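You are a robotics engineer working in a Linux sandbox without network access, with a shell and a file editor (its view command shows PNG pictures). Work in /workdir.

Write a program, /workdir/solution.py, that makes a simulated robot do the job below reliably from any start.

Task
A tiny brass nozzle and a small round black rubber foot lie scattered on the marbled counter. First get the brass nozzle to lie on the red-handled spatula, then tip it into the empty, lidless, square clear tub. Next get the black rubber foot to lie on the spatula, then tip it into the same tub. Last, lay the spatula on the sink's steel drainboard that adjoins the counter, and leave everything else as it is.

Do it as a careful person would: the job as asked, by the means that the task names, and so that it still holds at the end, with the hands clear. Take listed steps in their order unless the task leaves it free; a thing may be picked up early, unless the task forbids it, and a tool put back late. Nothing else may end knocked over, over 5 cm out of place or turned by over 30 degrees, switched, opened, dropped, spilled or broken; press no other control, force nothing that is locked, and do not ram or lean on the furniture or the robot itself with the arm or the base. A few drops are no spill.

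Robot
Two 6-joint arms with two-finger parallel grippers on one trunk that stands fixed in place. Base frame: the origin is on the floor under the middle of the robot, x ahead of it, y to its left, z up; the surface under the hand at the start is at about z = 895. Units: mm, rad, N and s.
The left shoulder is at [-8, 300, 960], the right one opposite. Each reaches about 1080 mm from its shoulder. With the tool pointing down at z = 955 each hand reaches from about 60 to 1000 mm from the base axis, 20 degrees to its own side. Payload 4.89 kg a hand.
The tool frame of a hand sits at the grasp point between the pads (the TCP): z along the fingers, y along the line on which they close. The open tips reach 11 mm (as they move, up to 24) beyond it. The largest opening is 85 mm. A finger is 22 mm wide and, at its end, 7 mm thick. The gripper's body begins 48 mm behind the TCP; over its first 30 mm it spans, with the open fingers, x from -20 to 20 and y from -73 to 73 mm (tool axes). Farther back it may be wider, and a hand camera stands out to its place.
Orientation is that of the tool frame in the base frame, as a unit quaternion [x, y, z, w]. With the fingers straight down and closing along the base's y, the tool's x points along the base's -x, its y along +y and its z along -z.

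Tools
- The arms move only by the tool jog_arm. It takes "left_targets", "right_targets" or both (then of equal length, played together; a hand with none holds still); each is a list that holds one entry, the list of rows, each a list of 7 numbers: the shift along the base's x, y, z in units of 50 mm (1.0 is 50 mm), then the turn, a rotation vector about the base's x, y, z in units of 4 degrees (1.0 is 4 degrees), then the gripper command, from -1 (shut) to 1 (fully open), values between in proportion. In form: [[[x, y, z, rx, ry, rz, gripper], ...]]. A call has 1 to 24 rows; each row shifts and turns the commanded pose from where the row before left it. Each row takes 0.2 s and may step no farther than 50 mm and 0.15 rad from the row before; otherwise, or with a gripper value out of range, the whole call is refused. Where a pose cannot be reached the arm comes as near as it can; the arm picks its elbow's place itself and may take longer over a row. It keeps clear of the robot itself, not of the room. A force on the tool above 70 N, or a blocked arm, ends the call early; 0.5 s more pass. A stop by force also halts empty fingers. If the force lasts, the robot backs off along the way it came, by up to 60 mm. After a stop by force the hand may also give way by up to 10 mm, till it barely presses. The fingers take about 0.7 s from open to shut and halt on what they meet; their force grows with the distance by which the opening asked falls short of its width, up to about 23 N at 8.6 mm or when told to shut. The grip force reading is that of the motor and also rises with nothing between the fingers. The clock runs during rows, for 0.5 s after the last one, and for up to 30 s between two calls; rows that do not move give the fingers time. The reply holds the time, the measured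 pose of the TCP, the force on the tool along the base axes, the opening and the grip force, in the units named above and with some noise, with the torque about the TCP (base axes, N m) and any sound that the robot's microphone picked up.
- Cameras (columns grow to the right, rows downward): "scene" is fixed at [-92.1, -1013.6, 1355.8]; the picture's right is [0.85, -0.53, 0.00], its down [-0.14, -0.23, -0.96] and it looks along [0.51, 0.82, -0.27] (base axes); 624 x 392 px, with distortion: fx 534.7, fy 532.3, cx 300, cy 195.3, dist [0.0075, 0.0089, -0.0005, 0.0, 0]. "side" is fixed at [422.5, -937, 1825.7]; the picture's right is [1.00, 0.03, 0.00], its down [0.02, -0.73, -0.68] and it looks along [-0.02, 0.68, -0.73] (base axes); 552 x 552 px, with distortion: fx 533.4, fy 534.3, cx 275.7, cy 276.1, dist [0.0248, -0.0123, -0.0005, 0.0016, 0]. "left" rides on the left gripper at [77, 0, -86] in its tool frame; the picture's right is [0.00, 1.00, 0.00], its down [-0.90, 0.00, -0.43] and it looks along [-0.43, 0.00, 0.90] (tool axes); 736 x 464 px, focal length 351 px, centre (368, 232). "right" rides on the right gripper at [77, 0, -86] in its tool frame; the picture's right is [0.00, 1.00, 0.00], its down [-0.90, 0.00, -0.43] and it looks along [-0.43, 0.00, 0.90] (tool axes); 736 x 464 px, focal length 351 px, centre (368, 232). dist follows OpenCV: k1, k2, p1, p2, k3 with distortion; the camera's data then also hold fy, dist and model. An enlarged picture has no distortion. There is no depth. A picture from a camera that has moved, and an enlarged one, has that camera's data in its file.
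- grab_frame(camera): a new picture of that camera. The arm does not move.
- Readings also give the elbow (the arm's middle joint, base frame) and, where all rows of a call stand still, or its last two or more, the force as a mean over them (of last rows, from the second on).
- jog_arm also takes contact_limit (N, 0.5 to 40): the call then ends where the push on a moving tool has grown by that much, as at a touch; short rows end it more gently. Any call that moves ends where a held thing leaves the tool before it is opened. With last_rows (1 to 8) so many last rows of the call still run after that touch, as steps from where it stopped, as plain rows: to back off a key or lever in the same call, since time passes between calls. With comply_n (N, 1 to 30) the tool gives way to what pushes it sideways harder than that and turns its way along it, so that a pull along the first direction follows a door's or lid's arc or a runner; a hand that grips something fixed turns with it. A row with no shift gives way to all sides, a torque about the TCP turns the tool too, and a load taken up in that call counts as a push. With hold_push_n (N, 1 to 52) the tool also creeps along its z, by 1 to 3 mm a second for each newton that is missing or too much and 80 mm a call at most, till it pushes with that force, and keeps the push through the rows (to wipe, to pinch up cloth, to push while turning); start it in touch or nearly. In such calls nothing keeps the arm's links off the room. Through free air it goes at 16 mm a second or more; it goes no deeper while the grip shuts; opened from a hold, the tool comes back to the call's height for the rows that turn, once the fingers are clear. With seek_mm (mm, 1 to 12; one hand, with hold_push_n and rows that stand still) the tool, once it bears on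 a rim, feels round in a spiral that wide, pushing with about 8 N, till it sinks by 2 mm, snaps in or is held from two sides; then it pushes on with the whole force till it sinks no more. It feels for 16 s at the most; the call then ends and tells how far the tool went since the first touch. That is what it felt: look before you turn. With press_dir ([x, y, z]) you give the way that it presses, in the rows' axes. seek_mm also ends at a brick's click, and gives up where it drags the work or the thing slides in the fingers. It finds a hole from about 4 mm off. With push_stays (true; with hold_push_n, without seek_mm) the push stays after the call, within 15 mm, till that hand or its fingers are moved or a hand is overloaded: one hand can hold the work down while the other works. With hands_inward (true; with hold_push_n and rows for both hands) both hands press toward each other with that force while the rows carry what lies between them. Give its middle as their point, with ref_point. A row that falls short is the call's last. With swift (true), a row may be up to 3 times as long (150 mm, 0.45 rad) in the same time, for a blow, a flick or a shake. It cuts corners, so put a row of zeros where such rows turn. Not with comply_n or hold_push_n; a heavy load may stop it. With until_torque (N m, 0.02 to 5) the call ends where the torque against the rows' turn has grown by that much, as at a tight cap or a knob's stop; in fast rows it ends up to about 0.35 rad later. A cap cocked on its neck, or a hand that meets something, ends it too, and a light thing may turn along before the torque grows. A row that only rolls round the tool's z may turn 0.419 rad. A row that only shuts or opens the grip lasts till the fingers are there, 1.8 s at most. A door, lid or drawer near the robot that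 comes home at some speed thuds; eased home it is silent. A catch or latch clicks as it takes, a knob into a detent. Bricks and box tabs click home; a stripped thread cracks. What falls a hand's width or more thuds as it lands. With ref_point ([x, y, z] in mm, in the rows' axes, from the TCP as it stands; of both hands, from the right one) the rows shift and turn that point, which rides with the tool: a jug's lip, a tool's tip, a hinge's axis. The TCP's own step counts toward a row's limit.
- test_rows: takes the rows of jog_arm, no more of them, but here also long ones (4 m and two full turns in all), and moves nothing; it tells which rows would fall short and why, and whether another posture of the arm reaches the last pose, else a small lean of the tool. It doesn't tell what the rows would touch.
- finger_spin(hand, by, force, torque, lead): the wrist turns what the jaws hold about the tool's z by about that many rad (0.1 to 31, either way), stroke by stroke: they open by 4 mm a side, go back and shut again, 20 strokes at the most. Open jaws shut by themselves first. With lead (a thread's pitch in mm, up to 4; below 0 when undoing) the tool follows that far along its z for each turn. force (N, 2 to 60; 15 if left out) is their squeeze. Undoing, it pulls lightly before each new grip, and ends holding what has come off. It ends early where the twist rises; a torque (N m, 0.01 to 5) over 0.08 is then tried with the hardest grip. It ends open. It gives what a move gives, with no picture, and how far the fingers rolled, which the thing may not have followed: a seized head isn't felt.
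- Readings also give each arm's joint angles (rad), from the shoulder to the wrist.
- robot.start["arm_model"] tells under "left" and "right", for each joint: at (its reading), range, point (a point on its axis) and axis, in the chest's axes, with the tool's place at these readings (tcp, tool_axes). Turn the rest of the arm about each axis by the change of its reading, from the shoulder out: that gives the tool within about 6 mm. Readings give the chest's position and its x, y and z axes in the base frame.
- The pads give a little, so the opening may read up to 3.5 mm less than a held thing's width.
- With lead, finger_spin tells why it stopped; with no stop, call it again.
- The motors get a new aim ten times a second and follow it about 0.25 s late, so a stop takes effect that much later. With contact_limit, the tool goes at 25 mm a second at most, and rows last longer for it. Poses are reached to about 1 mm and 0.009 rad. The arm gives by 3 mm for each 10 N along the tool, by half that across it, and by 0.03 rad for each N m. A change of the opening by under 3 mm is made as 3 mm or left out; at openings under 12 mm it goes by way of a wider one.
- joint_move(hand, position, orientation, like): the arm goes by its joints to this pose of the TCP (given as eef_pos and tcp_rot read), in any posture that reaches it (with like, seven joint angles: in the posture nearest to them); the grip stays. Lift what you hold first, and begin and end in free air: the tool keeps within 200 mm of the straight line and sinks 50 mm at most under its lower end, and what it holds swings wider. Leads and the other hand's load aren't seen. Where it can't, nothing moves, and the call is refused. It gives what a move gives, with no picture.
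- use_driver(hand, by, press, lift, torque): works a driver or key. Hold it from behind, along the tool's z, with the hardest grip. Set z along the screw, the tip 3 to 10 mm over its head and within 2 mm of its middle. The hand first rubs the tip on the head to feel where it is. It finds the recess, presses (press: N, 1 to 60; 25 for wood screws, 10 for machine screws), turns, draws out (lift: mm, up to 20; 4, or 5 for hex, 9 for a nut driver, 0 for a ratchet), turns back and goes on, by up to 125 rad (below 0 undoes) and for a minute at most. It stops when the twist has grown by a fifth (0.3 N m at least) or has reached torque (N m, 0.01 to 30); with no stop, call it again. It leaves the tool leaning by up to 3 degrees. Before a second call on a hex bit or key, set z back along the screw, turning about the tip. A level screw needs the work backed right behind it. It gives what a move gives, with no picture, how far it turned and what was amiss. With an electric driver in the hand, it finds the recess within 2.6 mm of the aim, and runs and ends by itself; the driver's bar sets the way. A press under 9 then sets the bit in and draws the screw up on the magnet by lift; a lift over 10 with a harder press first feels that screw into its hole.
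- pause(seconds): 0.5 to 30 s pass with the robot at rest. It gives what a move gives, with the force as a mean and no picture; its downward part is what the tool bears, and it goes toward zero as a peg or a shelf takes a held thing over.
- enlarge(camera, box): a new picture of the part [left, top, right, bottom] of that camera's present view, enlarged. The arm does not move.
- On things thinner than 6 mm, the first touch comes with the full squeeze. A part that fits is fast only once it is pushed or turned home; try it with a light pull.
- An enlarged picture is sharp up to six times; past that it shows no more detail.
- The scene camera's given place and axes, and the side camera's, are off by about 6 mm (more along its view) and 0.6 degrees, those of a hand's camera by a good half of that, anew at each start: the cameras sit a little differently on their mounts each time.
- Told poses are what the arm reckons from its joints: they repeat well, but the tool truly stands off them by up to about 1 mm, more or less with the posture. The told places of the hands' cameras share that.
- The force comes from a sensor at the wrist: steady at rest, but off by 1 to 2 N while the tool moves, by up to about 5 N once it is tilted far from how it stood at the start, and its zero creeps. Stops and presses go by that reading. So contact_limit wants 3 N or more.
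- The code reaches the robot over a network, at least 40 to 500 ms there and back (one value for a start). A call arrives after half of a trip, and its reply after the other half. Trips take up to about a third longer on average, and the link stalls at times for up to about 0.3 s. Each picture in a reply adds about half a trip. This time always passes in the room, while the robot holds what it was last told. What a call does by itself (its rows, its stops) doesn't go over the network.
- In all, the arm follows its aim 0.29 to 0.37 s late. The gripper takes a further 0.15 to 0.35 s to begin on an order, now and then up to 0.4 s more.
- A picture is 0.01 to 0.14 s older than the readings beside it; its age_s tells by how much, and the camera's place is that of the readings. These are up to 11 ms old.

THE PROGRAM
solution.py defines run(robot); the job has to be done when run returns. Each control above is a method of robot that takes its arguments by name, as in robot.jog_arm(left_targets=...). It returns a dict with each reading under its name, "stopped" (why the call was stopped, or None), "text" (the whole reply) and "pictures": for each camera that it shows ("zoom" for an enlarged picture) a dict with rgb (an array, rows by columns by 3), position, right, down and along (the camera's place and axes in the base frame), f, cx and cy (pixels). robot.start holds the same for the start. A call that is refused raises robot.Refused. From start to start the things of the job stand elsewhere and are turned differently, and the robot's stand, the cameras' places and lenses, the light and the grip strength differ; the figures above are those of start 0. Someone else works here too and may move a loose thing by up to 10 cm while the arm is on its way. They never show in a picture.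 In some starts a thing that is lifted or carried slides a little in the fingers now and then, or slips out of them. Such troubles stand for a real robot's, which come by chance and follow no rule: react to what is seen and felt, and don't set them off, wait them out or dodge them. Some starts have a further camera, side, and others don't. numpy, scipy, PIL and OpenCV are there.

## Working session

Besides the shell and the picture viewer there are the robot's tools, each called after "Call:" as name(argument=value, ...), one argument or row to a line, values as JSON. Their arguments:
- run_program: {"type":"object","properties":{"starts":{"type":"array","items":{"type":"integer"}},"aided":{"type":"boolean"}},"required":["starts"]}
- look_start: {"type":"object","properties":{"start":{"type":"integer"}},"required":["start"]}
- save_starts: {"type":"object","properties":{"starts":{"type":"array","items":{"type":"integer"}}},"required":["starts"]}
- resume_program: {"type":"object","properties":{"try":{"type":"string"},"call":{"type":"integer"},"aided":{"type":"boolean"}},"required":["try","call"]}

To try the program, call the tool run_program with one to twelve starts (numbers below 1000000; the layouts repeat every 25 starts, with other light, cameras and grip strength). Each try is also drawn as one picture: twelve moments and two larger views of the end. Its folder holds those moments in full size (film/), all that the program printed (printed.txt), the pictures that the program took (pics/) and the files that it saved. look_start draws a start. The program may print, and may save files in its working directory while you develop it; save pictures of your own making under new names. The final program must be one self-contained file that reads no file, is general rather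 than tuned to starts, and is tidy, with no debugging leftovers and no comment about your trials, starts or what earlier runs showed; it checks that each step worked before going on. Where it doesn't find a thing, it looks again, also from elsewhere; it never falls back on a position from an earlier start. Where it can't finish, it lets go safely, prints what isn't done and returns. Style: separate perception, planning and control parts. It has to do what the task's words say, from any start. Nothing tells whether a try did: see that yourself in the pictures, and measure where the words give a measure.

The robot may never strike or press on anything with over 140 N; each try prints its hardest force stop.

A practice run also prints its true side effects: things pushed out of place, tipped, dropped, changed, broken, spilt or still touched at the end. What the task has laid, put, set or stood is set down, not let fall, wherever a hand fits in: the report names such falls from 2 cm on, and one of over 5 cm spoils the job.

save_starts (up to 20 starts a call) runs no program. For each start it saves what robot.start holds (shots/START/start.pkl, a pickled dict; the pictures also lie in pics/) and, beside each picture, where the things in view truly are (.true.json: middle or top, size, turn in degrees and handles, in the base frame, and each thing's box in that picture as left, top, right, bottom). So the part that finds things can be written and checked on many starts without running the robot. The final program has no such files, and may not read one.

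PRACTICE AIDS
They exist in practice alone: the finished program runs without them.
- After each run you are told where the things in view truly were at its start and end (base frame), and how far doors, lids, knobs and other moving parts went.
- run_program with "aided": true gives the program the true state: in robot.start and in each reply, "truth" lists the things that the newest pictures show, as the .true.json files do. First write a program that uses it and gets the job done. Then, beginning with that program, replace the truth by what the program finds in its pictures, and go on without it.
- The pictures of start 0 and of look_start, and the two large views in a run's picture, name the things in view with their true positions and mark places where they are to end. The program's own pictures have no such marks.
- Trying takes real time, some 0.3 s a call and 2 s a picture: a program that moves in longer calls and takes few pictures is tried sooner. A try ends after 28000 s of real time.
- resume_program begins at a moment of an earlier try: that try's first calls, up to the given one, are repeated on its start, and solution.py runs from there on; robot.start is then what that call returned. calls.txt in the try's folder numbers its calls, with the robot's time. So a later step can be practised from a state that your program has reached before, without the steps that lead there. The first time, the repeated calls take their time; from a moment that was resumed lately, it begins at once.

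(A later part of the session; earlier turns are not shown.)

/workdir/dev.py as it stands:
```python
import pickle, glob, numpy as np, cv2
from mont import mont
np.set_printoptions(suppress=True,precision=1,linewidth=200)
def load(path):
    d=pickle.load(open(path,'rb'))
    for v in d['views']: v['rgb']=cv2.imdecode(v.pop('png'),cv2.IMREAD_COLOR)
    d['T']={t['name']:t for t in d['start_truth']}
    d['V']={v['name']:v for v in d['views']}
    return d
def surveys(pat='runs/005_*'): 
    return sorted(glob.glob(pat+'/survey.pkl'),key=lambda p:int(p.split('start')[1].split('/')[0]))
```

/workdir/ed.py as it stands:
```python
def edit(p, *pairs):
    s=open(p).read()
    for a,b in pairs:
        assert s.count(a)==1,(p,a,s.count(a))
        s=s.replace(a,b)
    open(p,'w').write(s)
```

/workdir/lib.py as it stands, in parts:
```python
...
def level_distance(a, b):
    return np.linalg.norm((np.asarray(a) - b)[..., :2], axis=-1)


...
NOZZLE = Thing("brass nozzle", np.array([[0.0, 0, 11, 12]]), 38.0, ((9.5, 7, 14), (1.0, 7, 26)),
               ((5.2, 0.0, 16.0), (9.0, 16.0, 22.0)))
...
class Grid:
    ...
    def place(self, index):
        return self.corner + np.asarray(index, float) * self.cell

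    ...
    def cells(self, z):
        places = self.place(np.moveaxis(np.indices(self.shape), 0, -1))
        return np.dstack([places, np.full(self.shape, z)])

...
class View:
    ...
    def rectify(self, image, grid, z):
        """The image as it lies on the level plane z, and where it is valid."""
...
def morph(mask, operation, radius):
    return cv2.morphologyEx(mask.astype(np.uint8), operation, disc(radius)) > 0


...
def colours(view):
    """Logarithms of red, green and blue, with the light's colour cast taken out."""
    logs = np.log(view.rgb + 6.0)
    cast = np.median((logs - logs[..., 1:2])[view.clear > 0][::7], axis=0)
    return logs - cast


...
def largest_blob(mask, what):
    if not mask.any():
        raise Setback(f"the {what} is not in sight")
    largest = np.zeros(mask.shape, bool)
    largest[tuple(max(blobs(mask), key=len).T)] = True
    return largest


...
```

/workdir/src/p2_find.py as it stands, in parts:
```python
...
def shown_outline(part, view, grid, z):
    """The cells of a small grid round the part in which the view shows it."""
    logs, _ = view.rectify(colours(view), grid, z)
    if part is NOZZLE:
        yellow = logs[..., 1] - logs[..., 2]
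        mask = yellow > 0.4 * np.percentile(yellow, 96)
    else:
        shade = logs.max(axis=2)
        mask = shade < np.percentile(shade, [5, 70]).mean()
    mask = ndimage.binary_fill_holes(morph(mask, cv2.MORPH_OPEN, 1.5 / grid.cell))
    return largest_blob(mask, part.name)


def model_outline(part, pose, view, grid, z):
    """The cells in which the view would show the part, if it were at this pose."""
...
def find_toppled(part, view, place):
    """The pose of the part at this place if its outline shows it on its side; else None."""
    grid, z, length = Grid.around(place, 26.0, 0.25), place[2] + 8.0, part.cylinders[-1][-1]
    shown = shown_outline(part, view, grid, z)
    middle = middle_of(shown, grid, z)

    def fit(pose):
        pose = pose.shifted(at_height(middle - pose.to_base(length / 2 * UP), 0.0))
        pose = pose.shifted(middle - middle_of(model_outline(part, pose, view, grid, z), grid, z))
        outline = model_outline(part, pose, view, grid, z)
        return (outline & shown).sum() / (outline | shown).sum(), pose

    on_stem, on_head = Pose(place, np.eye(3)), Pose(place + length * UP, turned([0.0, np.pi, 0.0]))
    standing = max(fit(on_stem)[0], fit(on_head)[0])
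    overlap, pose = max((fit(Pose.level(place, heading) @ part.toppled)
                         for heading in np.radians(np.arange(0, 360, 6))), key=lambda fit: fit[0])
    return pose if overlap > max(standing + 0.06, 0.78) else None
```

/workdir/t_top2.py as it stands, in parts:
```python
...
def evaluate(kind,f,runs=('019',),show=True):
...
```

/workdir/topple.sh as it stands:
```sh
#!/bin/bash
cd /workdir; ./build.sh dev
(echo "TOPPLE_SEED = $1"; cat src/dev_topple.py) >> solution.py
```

View /workdir/tmp/b.png

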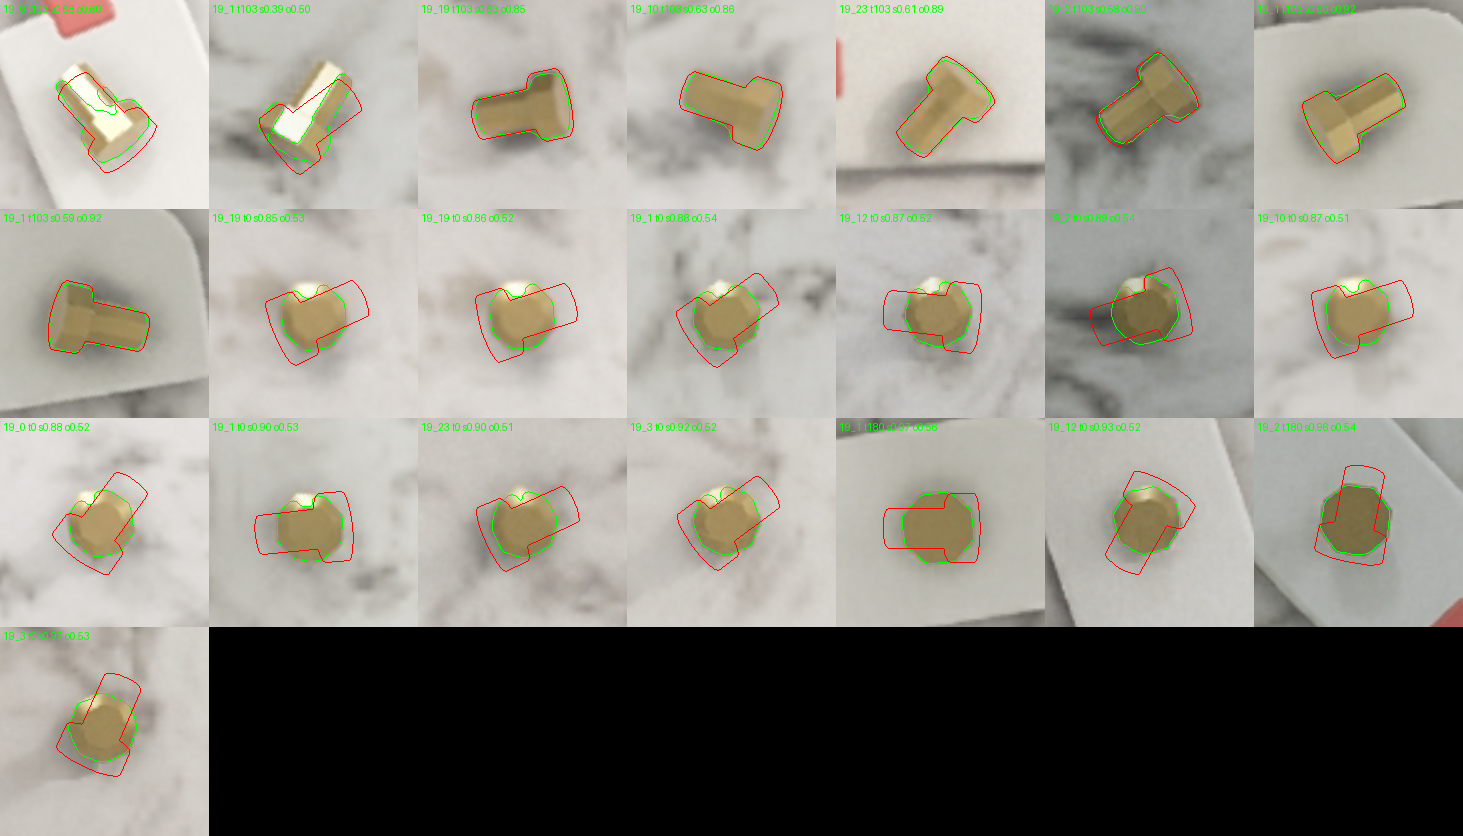

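View /workdir/tmp/a.png

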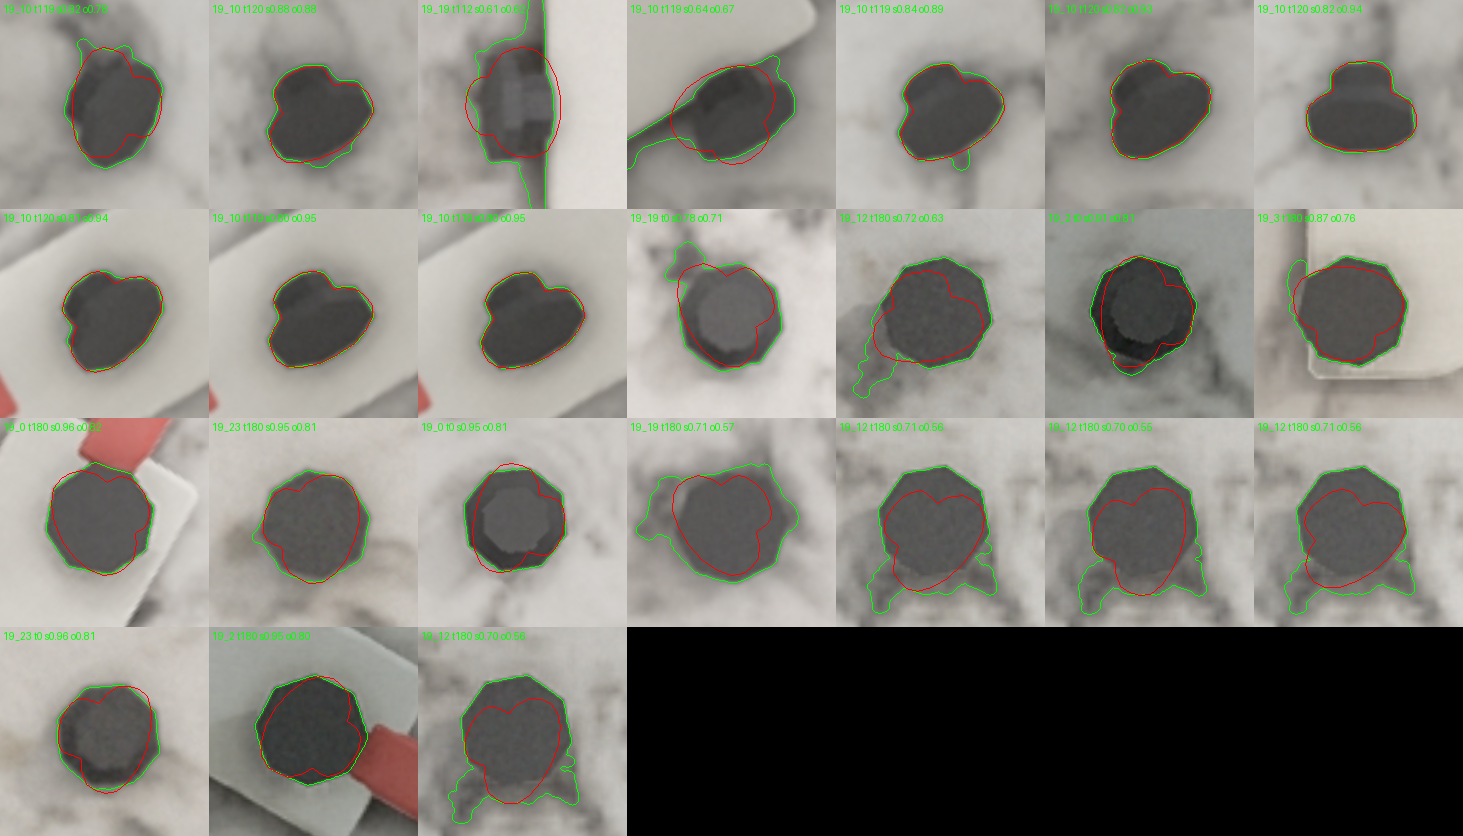

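```bash
cd /workdir && cat > t_top3.py <<'E'
from t_top2 import *
def mk(up=0.12,share=0.25,q=75,op=3.5,cl=1.5):
  def f(part, view, grid, z):
    logs, _ = view.rectify(colours(view), grid, z)
    shade = logs.max(axis=2)
    if part is NOZZLE:
        yellow = logs[..., 1] - logs[..., 2]
        mask = (yellow > 0.4 * np.percentile(yellow, 96)) | (shade > np.percentile(shade, 90) + up)
        mask = morph(morph(mask, cv2.MORPH_CLOSE, cl / grid.cell), cv2.MORPH_OPEN, 1.5 / grid.cell)
    else:
        centre=level_distance(grid.cells(z),grid.place(np.array(grid.shape)/2))<8
        black=np.percentile(shade[centre],q)
        mask = morph(shade < black+share*(np.percentile(shade,70)-black), cv2.MORPH_OPEN, op / grid.cell)
    return largest_blob(ndimage.binary_fill_holes(mask), part.name)
  return f
if __name__=='__main__':
  if sys.argv[1]=='N':
    for a in ((.12,1.5),(.08,1.5),(.08,2.5)): print(a); evaluate('N',mk(up=a[0],cl=a[1]),('019','018'),False)
  else:
    for a in ((.25,75,3.5),(.15,75,3.5),(.15,75,5),(.3,50,5)): print(a); evaluate('F',mk(share=a[0],q=a[1],op=a[2]),('019','018'),False)
E
(OMP_NUM_THREADS=1 python3 t_top3.py N > tmp/n.txt & OMP_NUM_THREADS=1 python3 t_top3.py F > tmp/f.txt; wait); cat tmp/n.txt tmp/f.txt
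```

```text
(0.12, 1.5)
N top margin [0.08 0.22 0.23 0.24 0.25 0.25 0.25 0.27 0.27 0.27 0.28 0.3 ] o [0.75 0.85 0.86 0.87 0.87 0.88] 19 
  stand margin [-0.27 -0.29 -0.29 -0.29 -0.29 -0.3 ] 31
(0.08, 1.5)
N top margin [0.08 0.22 0.23 0.24 0.25 0.25 0.25 0.27 0.27 0.27 0.28 0.3 ] o [0.75 0.85 0.86 0.87 0.87 0.88] 19 
  stand margin [-0.27 -0.29 -0.29 -0.29 -0.3  -0.3 ] 31
(0.08, 2.5)
N top margin [0.08 0.22 0.23 0.24 0.24 0.25 0.25 0.27 0.27 0.28 0.28 0.29] o [0.74 0.85 0.86 0.87 0.87 0.88] 19 
  stand margin [-0.28 -0.29 -0.29 -0.29 -0.3  -0.3 ] 31
(0.25, 75, 3.5)Traceback (most recent call last):
  File "/workdir/t_top3.py", line 20, in <module>
    for a in ((.25,75,3.5),(.15,75,3.5),(.15,75,5),(.3,50,5)): print(a); evaluate('F',mk(share=a[0],q=a[1],op=a[2]),('019','018'),False)
                                                                         ~~~~~~~~^^^^^^^^^^^^^^^^^^^^^^^^^^^^^^^^^^^^^^^^^^^^^^^^^^^^^^^
  File "/workdir/t_top2.py", line 26, in evaluate
    s,o,im=scores({'N':NOZZLE,'F':FOOT}[k],V,at_height(t,ground),f); R.append((top,s,o,im,f"{path[6:8]}_{path[14:16].strip('/')} t{t[4]:.0f} s{s:.2f} o{o:.2f}"))
           ~~~~~~^^^^^^^^^^^^^^^^^^^^^^^^^^^^^^^^^^^^^^^^^^^^^^^^^^
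  File "/workdir/t_top2.py", line 8, in scores
    shown = shown_outline(part, view, grid, z)
  File "/workdir/t_top3.py", line 11, in f
    centre=level_distance(grid.cells(z),grid.place(np.array(grid.shape)/2))<8
           ~~~~~~~~~~~~~~^^^^^^^^^^^^^^^^^^^^^^^^^^^^^^^^^^^^^^^^^^^^^^^^^^
  File "/workdir/lib.py", line 54, in level_distance
    return np.linalg.norm((np.asarray(a) - b)[..., :2], axis=-1)
                           ~~~~~~~~~~~~~~^~~
ValueError: operands could not be broadcast together with shapes (209,209,3) (2,) 
```

```bash
cd /workdir && sed -i 's/grid.place(np.array(grid.shape)\/2))<8/at_height(grid.place(np.array(grid.shape)\/2),z))<8/' t_top3.py && python3 t_top3.py F; python3 - <<'E'
from t_top3 import *
evaluate('F',mk(share=.15,q=75,op=3.5),('019','018'))
E
```

```text
(0.25, 75, 3.5)
F top margin [0.02 0.03 0.05 0.06 0.06 0.09 0.1  0.11 0.13 0.14 0.15 0.15] o [0.73 0.76 0.81 0.82 0.87 0.89] 19 
  stand margin [-0.03 -0.04 -0.04 -0.04 -0.05 -0.06] 34
(0.15, 75, 3.5)
F top margin [0.01 0.03 0.04 0.05 0.07 0.1  0.11 0.12 0.15 0.15 0.15 0.15] o [0.69 0.74 0.76 0.76 0.77 0.79] 19 
  stand margin [-0.02 -0.03 -0.03 -0.03 -0.03 -0.04] 34
(0.15, 75, 5)
F top margin [0.01 0.03 0.04 0.06 0.07 0.1  0.11 0.13 0.14 0.14 0.15 0.15] o [0.67 0.72 0.73 0.75 0.76 0.77] 19 
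  stand margin [-0.02 -0.02 -0.03 -0.03 -0.03 -0.04] 34
(0.3, 50, 5)
F top margin [0.02 0.04 0.05 0.05 0.08 0.09 0.1  0.12 0.12 0.14 0.14 0.15] o [0.72 0.75 0.75 0.83 0.86 0.89] 19 
  stand margin [-0.04 -0.04 -0.04 -0.04 -0.05 -0.06] 34
F top margin [0.01 0.03 0.04 0.05 0.07 0.1  0.11 0.12 0.15 0.15 0.15 0.15] o [0.69 0.74 0.76 0.76 0.77 0.79] 19 
  stand margin [-0.02 -0.03 -0.03 -0.03 -0.03 -0.04] 34
```

View /workdir/tmp/a.png

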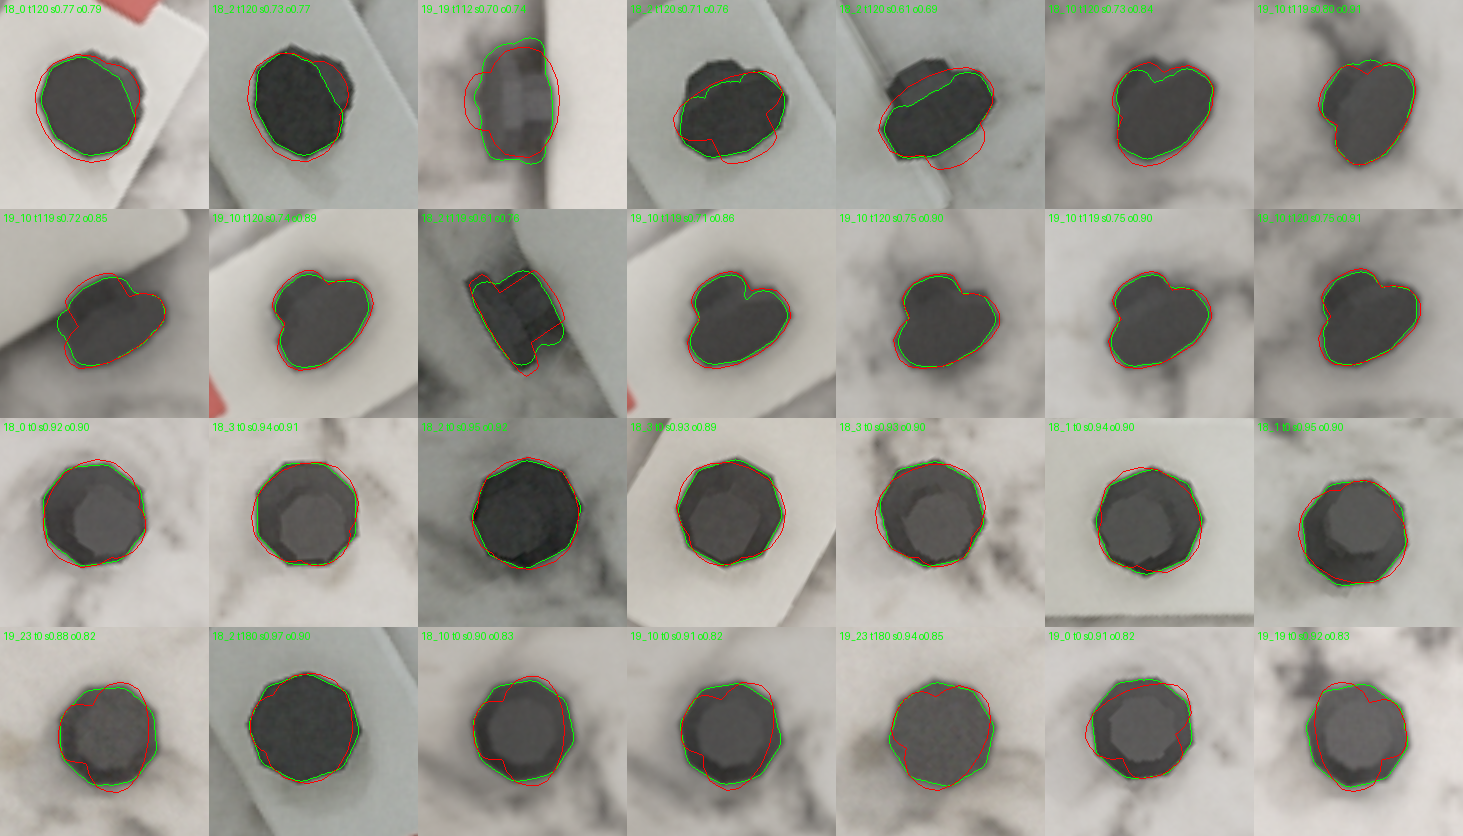

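```bash
cd /workdir && python3 - <<'E'
from ed import edit
edit('src/p2_find.py',
('''    """The cells of a small grid round the part in which the view shows it."""
    logs, _ = view.rectify(colours(view), grid, z)
    if part is NOZZLE:
        yellow = logs[..., 1] - logs[..., 2]
        mask = yellow > 0.4 * np.percentile(yellow, 96)
    else:
        shade = logs.max(axis=2)
        mask = shade < np.percentile(shade, [5, 70]).mean()
    mask = ndimage.binary_fill_holes(morph(mask, cv2.MORPH_OPEN, 1.5 / grid.cell))
    return largest_blob(mask, part.name)
''','''    """The cells of a small grid round the part in which the view shows it."""
    logs, _ = view.rectify(colours(view), grid, z)
    shade, yellow = logs.max(axis=2), logs[..., 1] - logs[..., 2]
    if part is NOZZLE:
        glare = shade > np.percentile(shade, 90) + 0.1
        brass = (yellow > 0.4 * np.percentile(yellow, 96)) | glare
        mask, thinnest = morph(brass, cv2.MORPH_CLOSE, 1.5 / grid.cell), 1.5
    else:
        black, white = np.percentile(shade, [10, 70])
        mask, thinnest = shade < black + 0.33 * (white - black), 3.5
    mask = morph(mask, cv2.MORPH_OPEN, thinnest / grid.cell)
    return largest_blob(ndimage.binary_fill_holes(mask), part.name)
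'''),
('max(standing + 0.06, 0.78)','max(standing + 0.025, 0.74)'))
E
./build.sh dev; python3 - <<'E'
from t_top2 import *
evaluate('N',shown_outline,('019','018'),False)
evaluate('F',shown_outline,('018',),False)
evaluate('F',shown_outline,('019',))
E
```

```text
N top margin [0.08 0.22 0.23 0.24 0.25 0.25 0.26 0.27 0.27 0.27 0.28 0.3 ] o [0.75 0.85 0.86 0.87 0.87 0.88] 19 
  stand margin [-0.27 -0.29 -0.29 -0.29 -0.3  -0.3 ] 31
F top margin [0.02 0.06 0.06 0.09 0.11 0.13 0.13 0.16 0.17] o [0.74 0.8  0.89 0.92 0.92 0.94] 9 
  stand margin [-0.03 -0.04 -0.04 -0.04 -0.05 -0.06] 9
F top margin [0.02 0.04 0.04 0.12 0.15 0.15 0.16 0.16 0.17 0.17] o [0.73 0.81 0.86 0.93 0.93 0.93] 10 
  stand margin [-0.1  -0.11 -0.12 -0.13 -0.13 -0.13] 25
```

View /workdir/tmp/a.png

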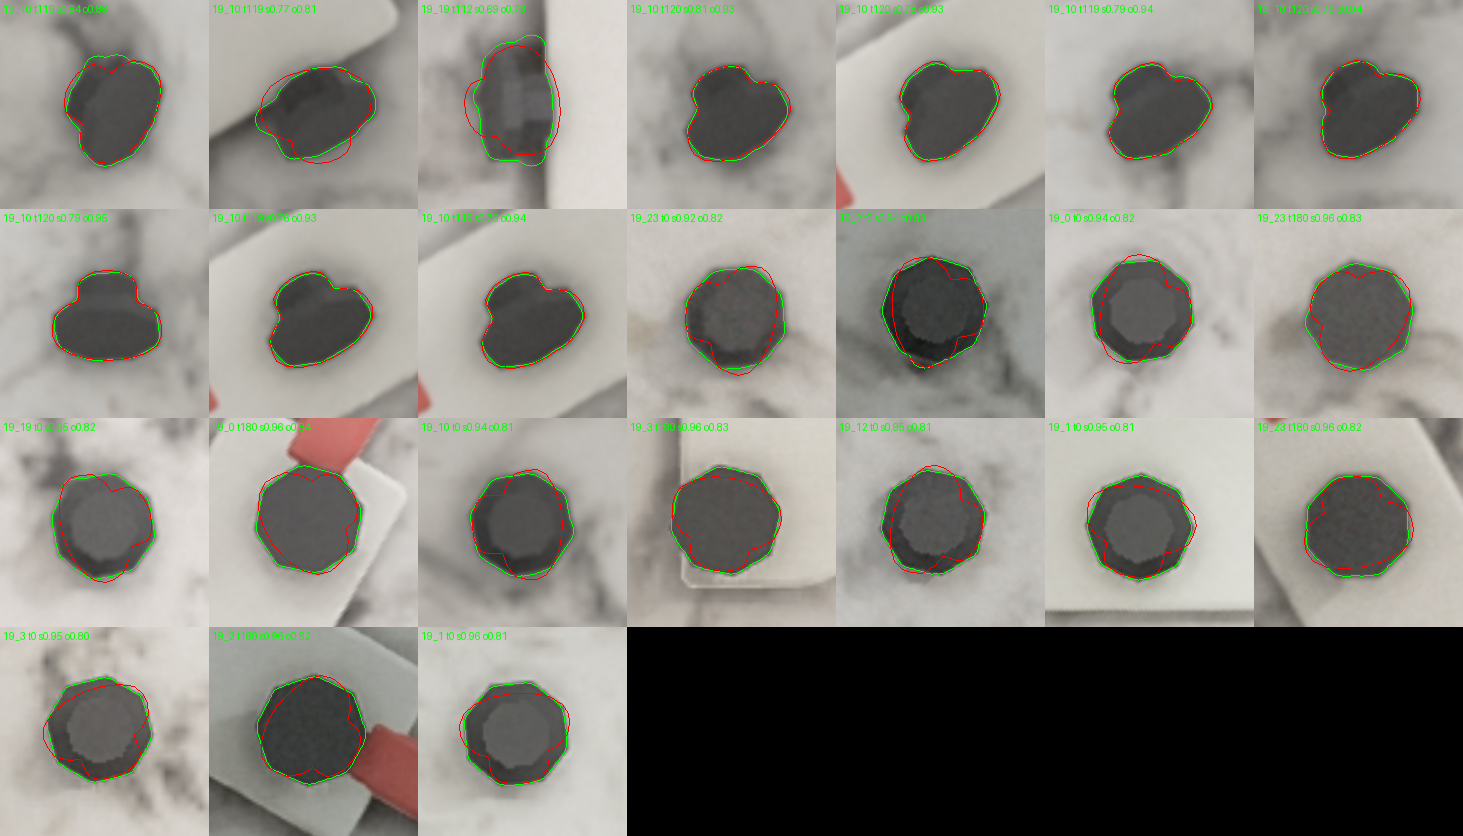

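```bash
cd /workdir && sed -i 's/max(standing + 0.025, 0.74)/max(standing, 0.74)/' src/p2_find.py && ./topple.sh 1 && cat t_plan.py | head -70; (OMP_NUM_THREADS=1 nohup python3 t_plan.py $(seq 0 24) > tmp/plan_all.txt 2>&1 &)
```

```text
import pickle,glob,json,copy,time,sys
import numpy as np
np.set_printoptions(suppress=True,precision=0,linewidth=200)
from lib import *
import dbg
W=pickle.load(open('tmp/worlds.pkl','rb'))
def layout(s):
    T={}
    for f in glob.glob(f'shots/{s}/pics/*.true.json'):
        for x in json.load(open(f))['things']: T[x['name']]=x
    w=copy.copy(W[round((T['clean side drainboard']['centre'][1]-442)/50) if 'centre' in T['clean side drainboard'] else round((list(T['clean side drainboard'].values())[1][1]-442)/50)])
    z=w.counter.z; P=lambda n:Pose.level(at_height(T[n]['centre'],z),np.radians(T[n]['yaw']))
    w.tub=P('small clear tub'); w.poses={NOZZLE:P('spray jet'),FOOT:P('rubber foot'),SPATULA:P('rubber spatula')@Pose([-38.5,0,0],np.eye(3))}
    return w
def walk(w,verbose=False):
    R=Limb('right',RIGHT_POSTS[-1]); L=Limb('left',LEFT_REST); pl=Planner(w,R,L); log=[]
    def st(p): s=R.state(p); return np.r_[s[:3],np.degrees(s[3:])]
    def travel(limb,goal):
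        c=pl.route(limb,goal); limb.pose=goal
        if verbose: print('     route',limb.side,[np.r_[x[:3],np.degrees(x[3:])] for x in c[1:]])
        return c
    def pick(t,lv=False):
        g=pl.grasp(t,lv); travel(R,g.backed(LOW_HOVER)); R.pose=g; R.held=t; R.hold=w.poses[t].inverse()@g.backed(t.pinches[0][0]); w.poses[t]=None; R.opening=16
        s=st(g)
        if np.abs(s[4:]).max()>1: log.append(f'lean({t.name[:8]} {s[4:]})')
    def put(h):
        travel(R,h.raised(CARRY_GAP)); p=h@R.hold.inverse(); w.poses[R.held]=Pose.level(p.place,p.heading); R.held=None; R.opening=85; R.pose=h.backed(LOW_HOVER); return p
    for part in (NOZZLE,FOOT):
        travel(R,pl.vantage(part)); travel(R,pl.vantage(SPATULA))
        if pl.handiness(w.poses[SPATULA])<MARGIN:
            pick(SPATULA); p=put(pl.free_spot()); log.append(f'stage{p.place[:2]}{np.degrees(p.heading):.0f}')
            assert pl.handiness(w.poses[SPATULA])>=MARGIN
        pick(part); put(pl.blade_spot()); travel(R,pl.vantage(part)); travel(R,pl.vantage(SPATULA))
        pick(SPATULA,True); w.poses[part]=None
        tp=pl.tipping(); travel(R,hand_pose(tp[0])); posts=pl.watch_posts(tp); travel(L,posts[0])
        tip=(hand_pose(np.array(tp))@R.hold.inverse()).to_base(LOAD_POINT[None])[:,0]
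        log.append(f'tip h{np.degrees(tp[0][3]):.0f} end{np.degrees(tp[-1][4:])} z{tip[[1,5,8,-1],2]-w.counter.z} L{posts[0].place}')
        w.poses[part]=Pose.level(w.tub.place,0.0); travel(L,LEFT_REST); p=put(pl.free_spot()); travel(R,pl.vantage(part))
    travel(R,pl.vantage(SPATULA)); pick(SPATULA); p=put(pl.drainboard_spot()); log.append(f'board{p.to_base([38.5,0,0])[:2]}{np.degrees(p.heading):.0f}'); travel(R,pl.vantage(SPATULA))
    return log
if __name__=='__main__':
  for s in map(int,sys.argv[1:]) if len(sys.argv)>1 else range(25):
    t0=time.time()
    try: print(s,*walk(layout(s),len(sys.argv)==2),round(time.time()-t0,1))
    except Setback as e:
        import traceback; print(s,'FAIL',e,[l.line for l in traceback.extract_tb(e.__traceback__)][1][:80])
```

Call:
run_program(
  starts=[12,10,19,1,4,7,17,21],
  aided=true,
)

```text
start 12: the program ran to its end; ended at 414 s after 180 calls; force stops 0; side effects: none; picture: runs/020_start12/film.png
truly, at the start (base frame, mm): spray jet middle [388.0, -169.0, 906.0], turned 6.0 degrees; rubber spatula middle [440.0, -339.0, 899.0], turned 19.0 degrees; small clear tub middle [695.0, -300.0, 957.0], turned -148.0 degrees; rubber foot middle [706.0, -69.0, 902.0], turned 99.0 degrees; clean side drainboard top [530.0, 442.0, 872.0], turned 180.0 degrees; capped wall faucet cold handle middle [794.0, -337.0, 1305.0], turned to 0.0 degrees (shut 0.0, open 90.0); capped wall faucet hot handle middle [794.0, -104.0, 1305.0], turned to 0.0 degrees (shut 0.0, open 90.0)
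truly, at the end (base frame, mm): spray jet middle [718.0, -310.0, 907.0], turned -158.0 degrees; rubber spatula middle [541.0, 297.0, 876.0], turned 0.0 degrees; small clear tub middle [695.0, -300.0, 957.0], turned -148.0 degrees; rubber foot middle [731.0, -269.0, 906.0], turned 94.0 degrees; clean side drainboard top [530.0, 442.0, 872.0], turned 180.0 degrees
truly, parts that move: capped wall faucet cold handle turns from 0 (shut) to 90 (open) degrees: 0 at the start, 0 to 0 on the way, 0 at the end; capped wall faucet hot handle turns from 0 (shut) to 90 (open) degrees: 0 at the start, 0 to 0 on the way, 0 at the end
TOPPLE brass nozzle counter
TOPPLE rubber foot counter
Looking again: the rubber foot is not where it was.
Both parts are in the tub and the spatula lies on the drainboard.

start 10: the program ran to its end; ended at 357 s after 148 calls; force stops 0; side effects: none; picture: runs/020_start10/film.png
truly, at the start (base frame, mm): spray jet middle [503.0, -234.0, 906.0], turned -103.0 degrees; rubber spatula middle [374.0, -265.0, 899.0], turned 60.0 degrees; small clear tub middle [708.0, -331.0, 957.0], turned 156.0 degrees; rubber foot middle [705.0, -190.0, 902.0], turned 34.0 degrees; clean side drainboard top [530.0, 392.0, 872.0], turned 180.0 degrees; capped wall faucet hot handle middle [794.0, -154.0, 1305.0], turned to 0.0 degrees (shut 0.0, open 90.0); capped wall faucet cold handle middle [794.0, -387.0, 1305.0], turned to 0.0 degrees (shut 0.0, open 90.0)
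truly, at the end (base frame, mm): spray jet middle [664.0, -304.0, 907.0], turned -24.0 degrees; rubber spatula middle [540.0, 270.0, 876.0], turned 160.0 degrees; small clear tub middle [708.0, -331.0, 957.0], turned 157.0 degrees; rubber foot middle [731.0, -295.0, 911.0], turned -43.0 degrees; clean side drainboard top [530.0, 392.0, 872.0], turned 180.0 degrees
truly, parts that move: capped wall faucet hot handle turns from 0 (shut) to 90 (open) degrees: 0 at the start, 0 to 0 on the way, 0 at the end; capped wall faucet cold handle turns from 0 (shut) to 90 (open) degrees: 0 at the start, 0 to 0 on the way, 0 at the end
TOPPLE brass nozzle blade
TOPPLE rubber foot counter
Both parts are in the tub and the spatula lies on the drainboard.

start 19: the program ran to its end; ended at 316 s after 160 calls; force stops 0; side effects: none; picture: runs/020_start19/film.png
truly, at the start (base frame, mm): spray jet middle [346.0, -223.0, 906.0], turned 117.0 degrees; rubber spatula middle [315.0, 8.0, 899.0], turned -117.0 degrees; small clear tub middle [578.0, -303.0, 957.0], turned -63.0 degrees; rubber foot middle [660.0, 69.0, 902.0], turned -147.0 degrees; clean side drainboard top [530.0, 442.0, 872.0], turned -180.0 degrees; capped wall faucet hot handle middle [794.0, -103.0, 1305.0], turned to 0.0 degrees (shut 0.0, open 90.0)
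truly, at the end (base frame, mm): spray jet middle [618.0, -301.0, 907.0], turned 58.0 degrees; rubber spatula middle [539.0, 316.0, 876.0], turned 20.0 degrees; small clear tub middle [578.0, -303.0, 957.0], turned -63.0 degrees; rubber foot middle [546.0, -299.0, 910.0], turned 159.0 degrees; clean side drainboard top [530.0, 442.0, 872.0], turned -180.0 degrees
truly, parts that move: capped wall faucet hot handle turns from 0 (shut) to 90 (open) degrees: 0 at the start, 0 to 0 on the way, 0 at the end; capped wall faucet cold handle turns from 0 (shut) to 90 (open) degrees: 0 at the start, 0 to 0 on the way, 0 at the end
TOPPLE brass nozzle counter
TOPPLE rubber foot counter
Both parts are in the tub and the spatula lies on the drainboard.

start 1: the program ran to its end; ended at 337 s after 167 calls; force stops 0; side effects: none; picture: runs/020_start1/film.png
truly, at the start (base frame, mm): spray jet middle [450.0, -222.0, 906.0], turned 102.0 degrees; rubber spatula middle [391.0, -479.0, 899.0], turned 99.0 degrees; small clear tub middle [596.0, -407.0, 957.0], turned -140.0 degrees; rubber foot middle [618.0, -214.0, 902.0], turned 29.0 degrees; clean side drainboard top [530.0, 392.0, 872.0], turned -180.0 degrees; capped wall faucet cold handle middle [794.0, -387.0, 1305.0], turned to 0.0 degrees (shut 0.0, open 90.0); capped wall faucet hot handle middle [794.0, -153.0, 1305.0], turned to 0.0 degrees (shut 0.0, open 90.0)
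truly, at the end (base frame, mm): spray jet middle [628.0, -427.0, 907.0], turned -33.0 degrees; rubber spatula middle [510.0, 311.0, 876.0], turned 120.0 degrees; small clear tub middle [596.0, -407.0, 957.0], turned -140.0 degrees; rubber foot middle [594.0, -373.0, 906.0], turned -3.0 degrees; clean side drainboard top [530.0, 392.0, 872.0], turned -180.0 degrees
truly, parts that move: capped wall faucet cold handle turns from 0 (shut) to 90 (open) degrees: 0 at the start, 0 to 0 on the way, 0 at the end; capped wall faucet hot handle turns from 0 (shut) to 90 (open) degrees: 0 at the start, 0 to 0 on the way, 0 at the end
TOPPLE brass nozzle counter
Looking again: something slipped out of the fingers.
TOPPLE rubber foot counter
Both parts are in the tub and the spatula lies on the drainboard.

start 4: the program ran to its end; ended at 402 s after 202 calls; force stops 0; side effects: none; picture: runs/020_start4/film.png
truly, at the start (base frame, mm): spray jet middle [517.0, -128.0, 906.0], turned 123.0 degrees; rubber spatula middle [637.0, -64.0, 899.0], turned -74.0 degrees; small clear tub middle [665.0, -432.0, 957.0], turned -129.0 degrees; rubber foot middle [304.0, -85.0, 902.0], turned -51.0 degrees; clean side drainboard top [530.0, 442.0, 872.0], turned -180.0 degrees; capped wall faucet hot handle middle [794.0, -103.0, 1305.0], turned to 0.0 degrees (shut 0.0, open 90.0); capped wall faucet cold handle middle [794.0, -337.0, 1305.0], turned to 0.0 degrees (shut 0.0, open 90.0)
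truly, at the end (base frame, mm): spray jet middle [714.0, -408.0, 907.0], turned 106.0 degrees; rubber spatula middle [537.0, 294.0, 876.0], turned 0.0 degrees; small clear tub middle [665.0, -432.0, 957.0], turned -129.0 degrees; rubber foot middle [665.0, -431.0, 906.0], turned 167.0 degrees; clean side drainboard top [530.0, 442.0, 872.0], turned -180.0 degrees
truly, parts that move: capped wall faucet hot handle turns from 0 (shut) to 90 (open) degrees: 0 at the start, 0 to 0 on the way, 0 at the end; capped wall faucet cold handle turns from 0 (shut) to 90 (open) degrees: 0 at the start, 0 to 0 on the way, 0 at the end
TOPPLE brass nozzle blade
Looking again: something slipped out of the fingers.
TOPPLE rubber foot counter
Both parts are in the tub and the spatula lies on the drainboard.

start 7: the program ran to its end; ended at 516 s after 218 calls; force stops 0; side effects: none; picture: runs/020_start7/film.png
truly, at the start (base frame, mm): spray jet middle [399.0, 40.0, 906.0], turned 154.0 degrees; rubber spatula middle [298.0, -155.0, 899.0], turned -98.0 degrees; small clear tub middle [478.0, -102.0, 957.0], turned 39.0 degrees; rubber foot middle [647.0, -33.0, 902.0], turned 112.0 degrees; clean side drainboard top [530.0, 442.0, 872.0], turned 180.0 degrees; capped wall faucet hot handle middle [794.0, -104.0, 1305.0], turned to 0.0 degrees (shut 0.0, open 90.0)
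truly, at the end (base frame, mm): spray jet middle [519.0, -100.0, 910.0], turned -147.0 degrees; rubber spatula middle [537.0, 302.0, 876.0], turned 0.0 degrees; small clear tub middle [478.0, -102.0, 957.0], turned 39.0 degrees; rubber foot middle [462.0, -129.0, 906.0], turned -118.0 degrees; clean side drainboard top [530.0, 442.0, 872.0], turned 180.0 degrees
truly, parts that move: capped wall faucet hot handle turns from 0 (shut) to 90 (open) degrees: 0 at the start, 0 to 0 on the way, 0 at the end; capped wall faucet cold handle turns from 0 (shut) to 90 (open) degrees: 0 at the start, 0 to 0 on the way, 0 at the end
TOPPLE brass nozzle blade
TOPPLE rubber foot counter
Both parts are in the tub and the spatula lies on the drainboard.

start 17: the program ran to its end; ended at 389 s after 169 calls; force stops 0; side effects: none; picture: runs/020_start17/film.png
truly, at the start (base frame, mm): spray jet middle [277.0, 13.0, 906.0], turned -87.0 degrees; rubber spatula middle [419.0, -326.0, 899.0], turned 152.0 degrees; small clear tub middle [707.0, -324.0, 957.0], turned -7.0 degrees; rubber foot middle [396.0, -126.0, 902.0], turned 101.0 degrees; clean side drainboard top [530.0, 392.0, 872.0], turned -180.0 degrees; capped wall faucet cold handle middle [794.0, -387.0, 1305.0], turned to 0.0 degrees (shut 0.0, open 90.0); capped wall faucet hot handle middle [794.0, -153.0, 1305.0], turned to 0.0 degrees (shut 0.0, open 90.0)
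truly, at the end (base frame, mm): spray jet middle [749.0, -350.0, 907.0], turned -165.0 degrees; rubber spatula middle [510.0, 314.0, 876.0], turned 120.0 degrees; small clear tub middle [707.0, -324.0, 957.0], turned -8.0 degrees; rubber foot middle [703.0, -318.0, 910.0], turned -55.0 degrees; clean side drainboard top [530.0, 392.0, 872.0], turned -180.0 degrees
truly, parts that move: capped wall faucet cold handle turns from 0 (shut) to 90 (open) degrees: 0 at the start, 0 to 0 on the way, 0 at the end; capped wall faucet hot handle turns from 0 (shut) to 90 (open) degrees: 0 at the start, 0 to 0 on the way, 0 at the end
TOPPLE brass nozzle counter
TOPPLE rubber foot counter
Both parts are in the tub and the spatula lies on the drainboard.

start 21: the program ran to its end; ended at 322 s after 162 calls; force stops 0; side effects: none; picture: runs/020_start21/film.png
truly, at the start (base frame, mm): spray jet middle [407.0, -90.0, 906.0], turned -136.0 degrees; rubber spatula middle [578.0, -122.0, 899.0], turned 30.0 degrees; small clear tub middle [486.0, -480.0, 957.0], turned -16.0 degrees; rubber foot middle [597.0, 66.0, 902.0], turned -29.0 degrees; clean side drainboard top [530.0, 442.0, 872.0], turned 180.0 degrees; capped wall faucet cold handle middle [794.0, -337.0, 1305.0], turned to 0.0 degrees (shut 0.0, open 90.0); capped wall faucet hot handle middle [794.0, -104.0, 1305.0], turned to 0.0 degrees (shut 0.0, open 90.0)
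truly, at the end (base frame, mm): spray jet middle [479.0, -436.0, 910.0], turned 150.0 degrees; rubber spatula middle [515.0, 328.0, 876.0], turned 20.0 degrees; small clear tub middle [486.0, -480.0, 957.0], turned -16.0 degrees; rubber foot middle [457.0, -454.0, 906.0], turned 130.0 degrees; clean side drainboard top [530.0, 442.0, 872.0], turned 180.0 degrees
truly, parts that move: capped wall faucet cold handle turns from 0 (shut) to 90 (open) degrees: 0 at the start, 0 to 0 on the way, 0 at the end; capped wall faucet hot handle turns from 0 (shut) to 90 (open) degrees: 0 at the start, 0 to 0 on the way, 0 at the end
TOPPLE brass nozzle blade
Looking again: something slipped out of the fingers.
TOPPLE rubber foot counter
Looking again: something slipped out of the fingers.
Both parts are in the tub and the spatula lies on the drainboard.
```

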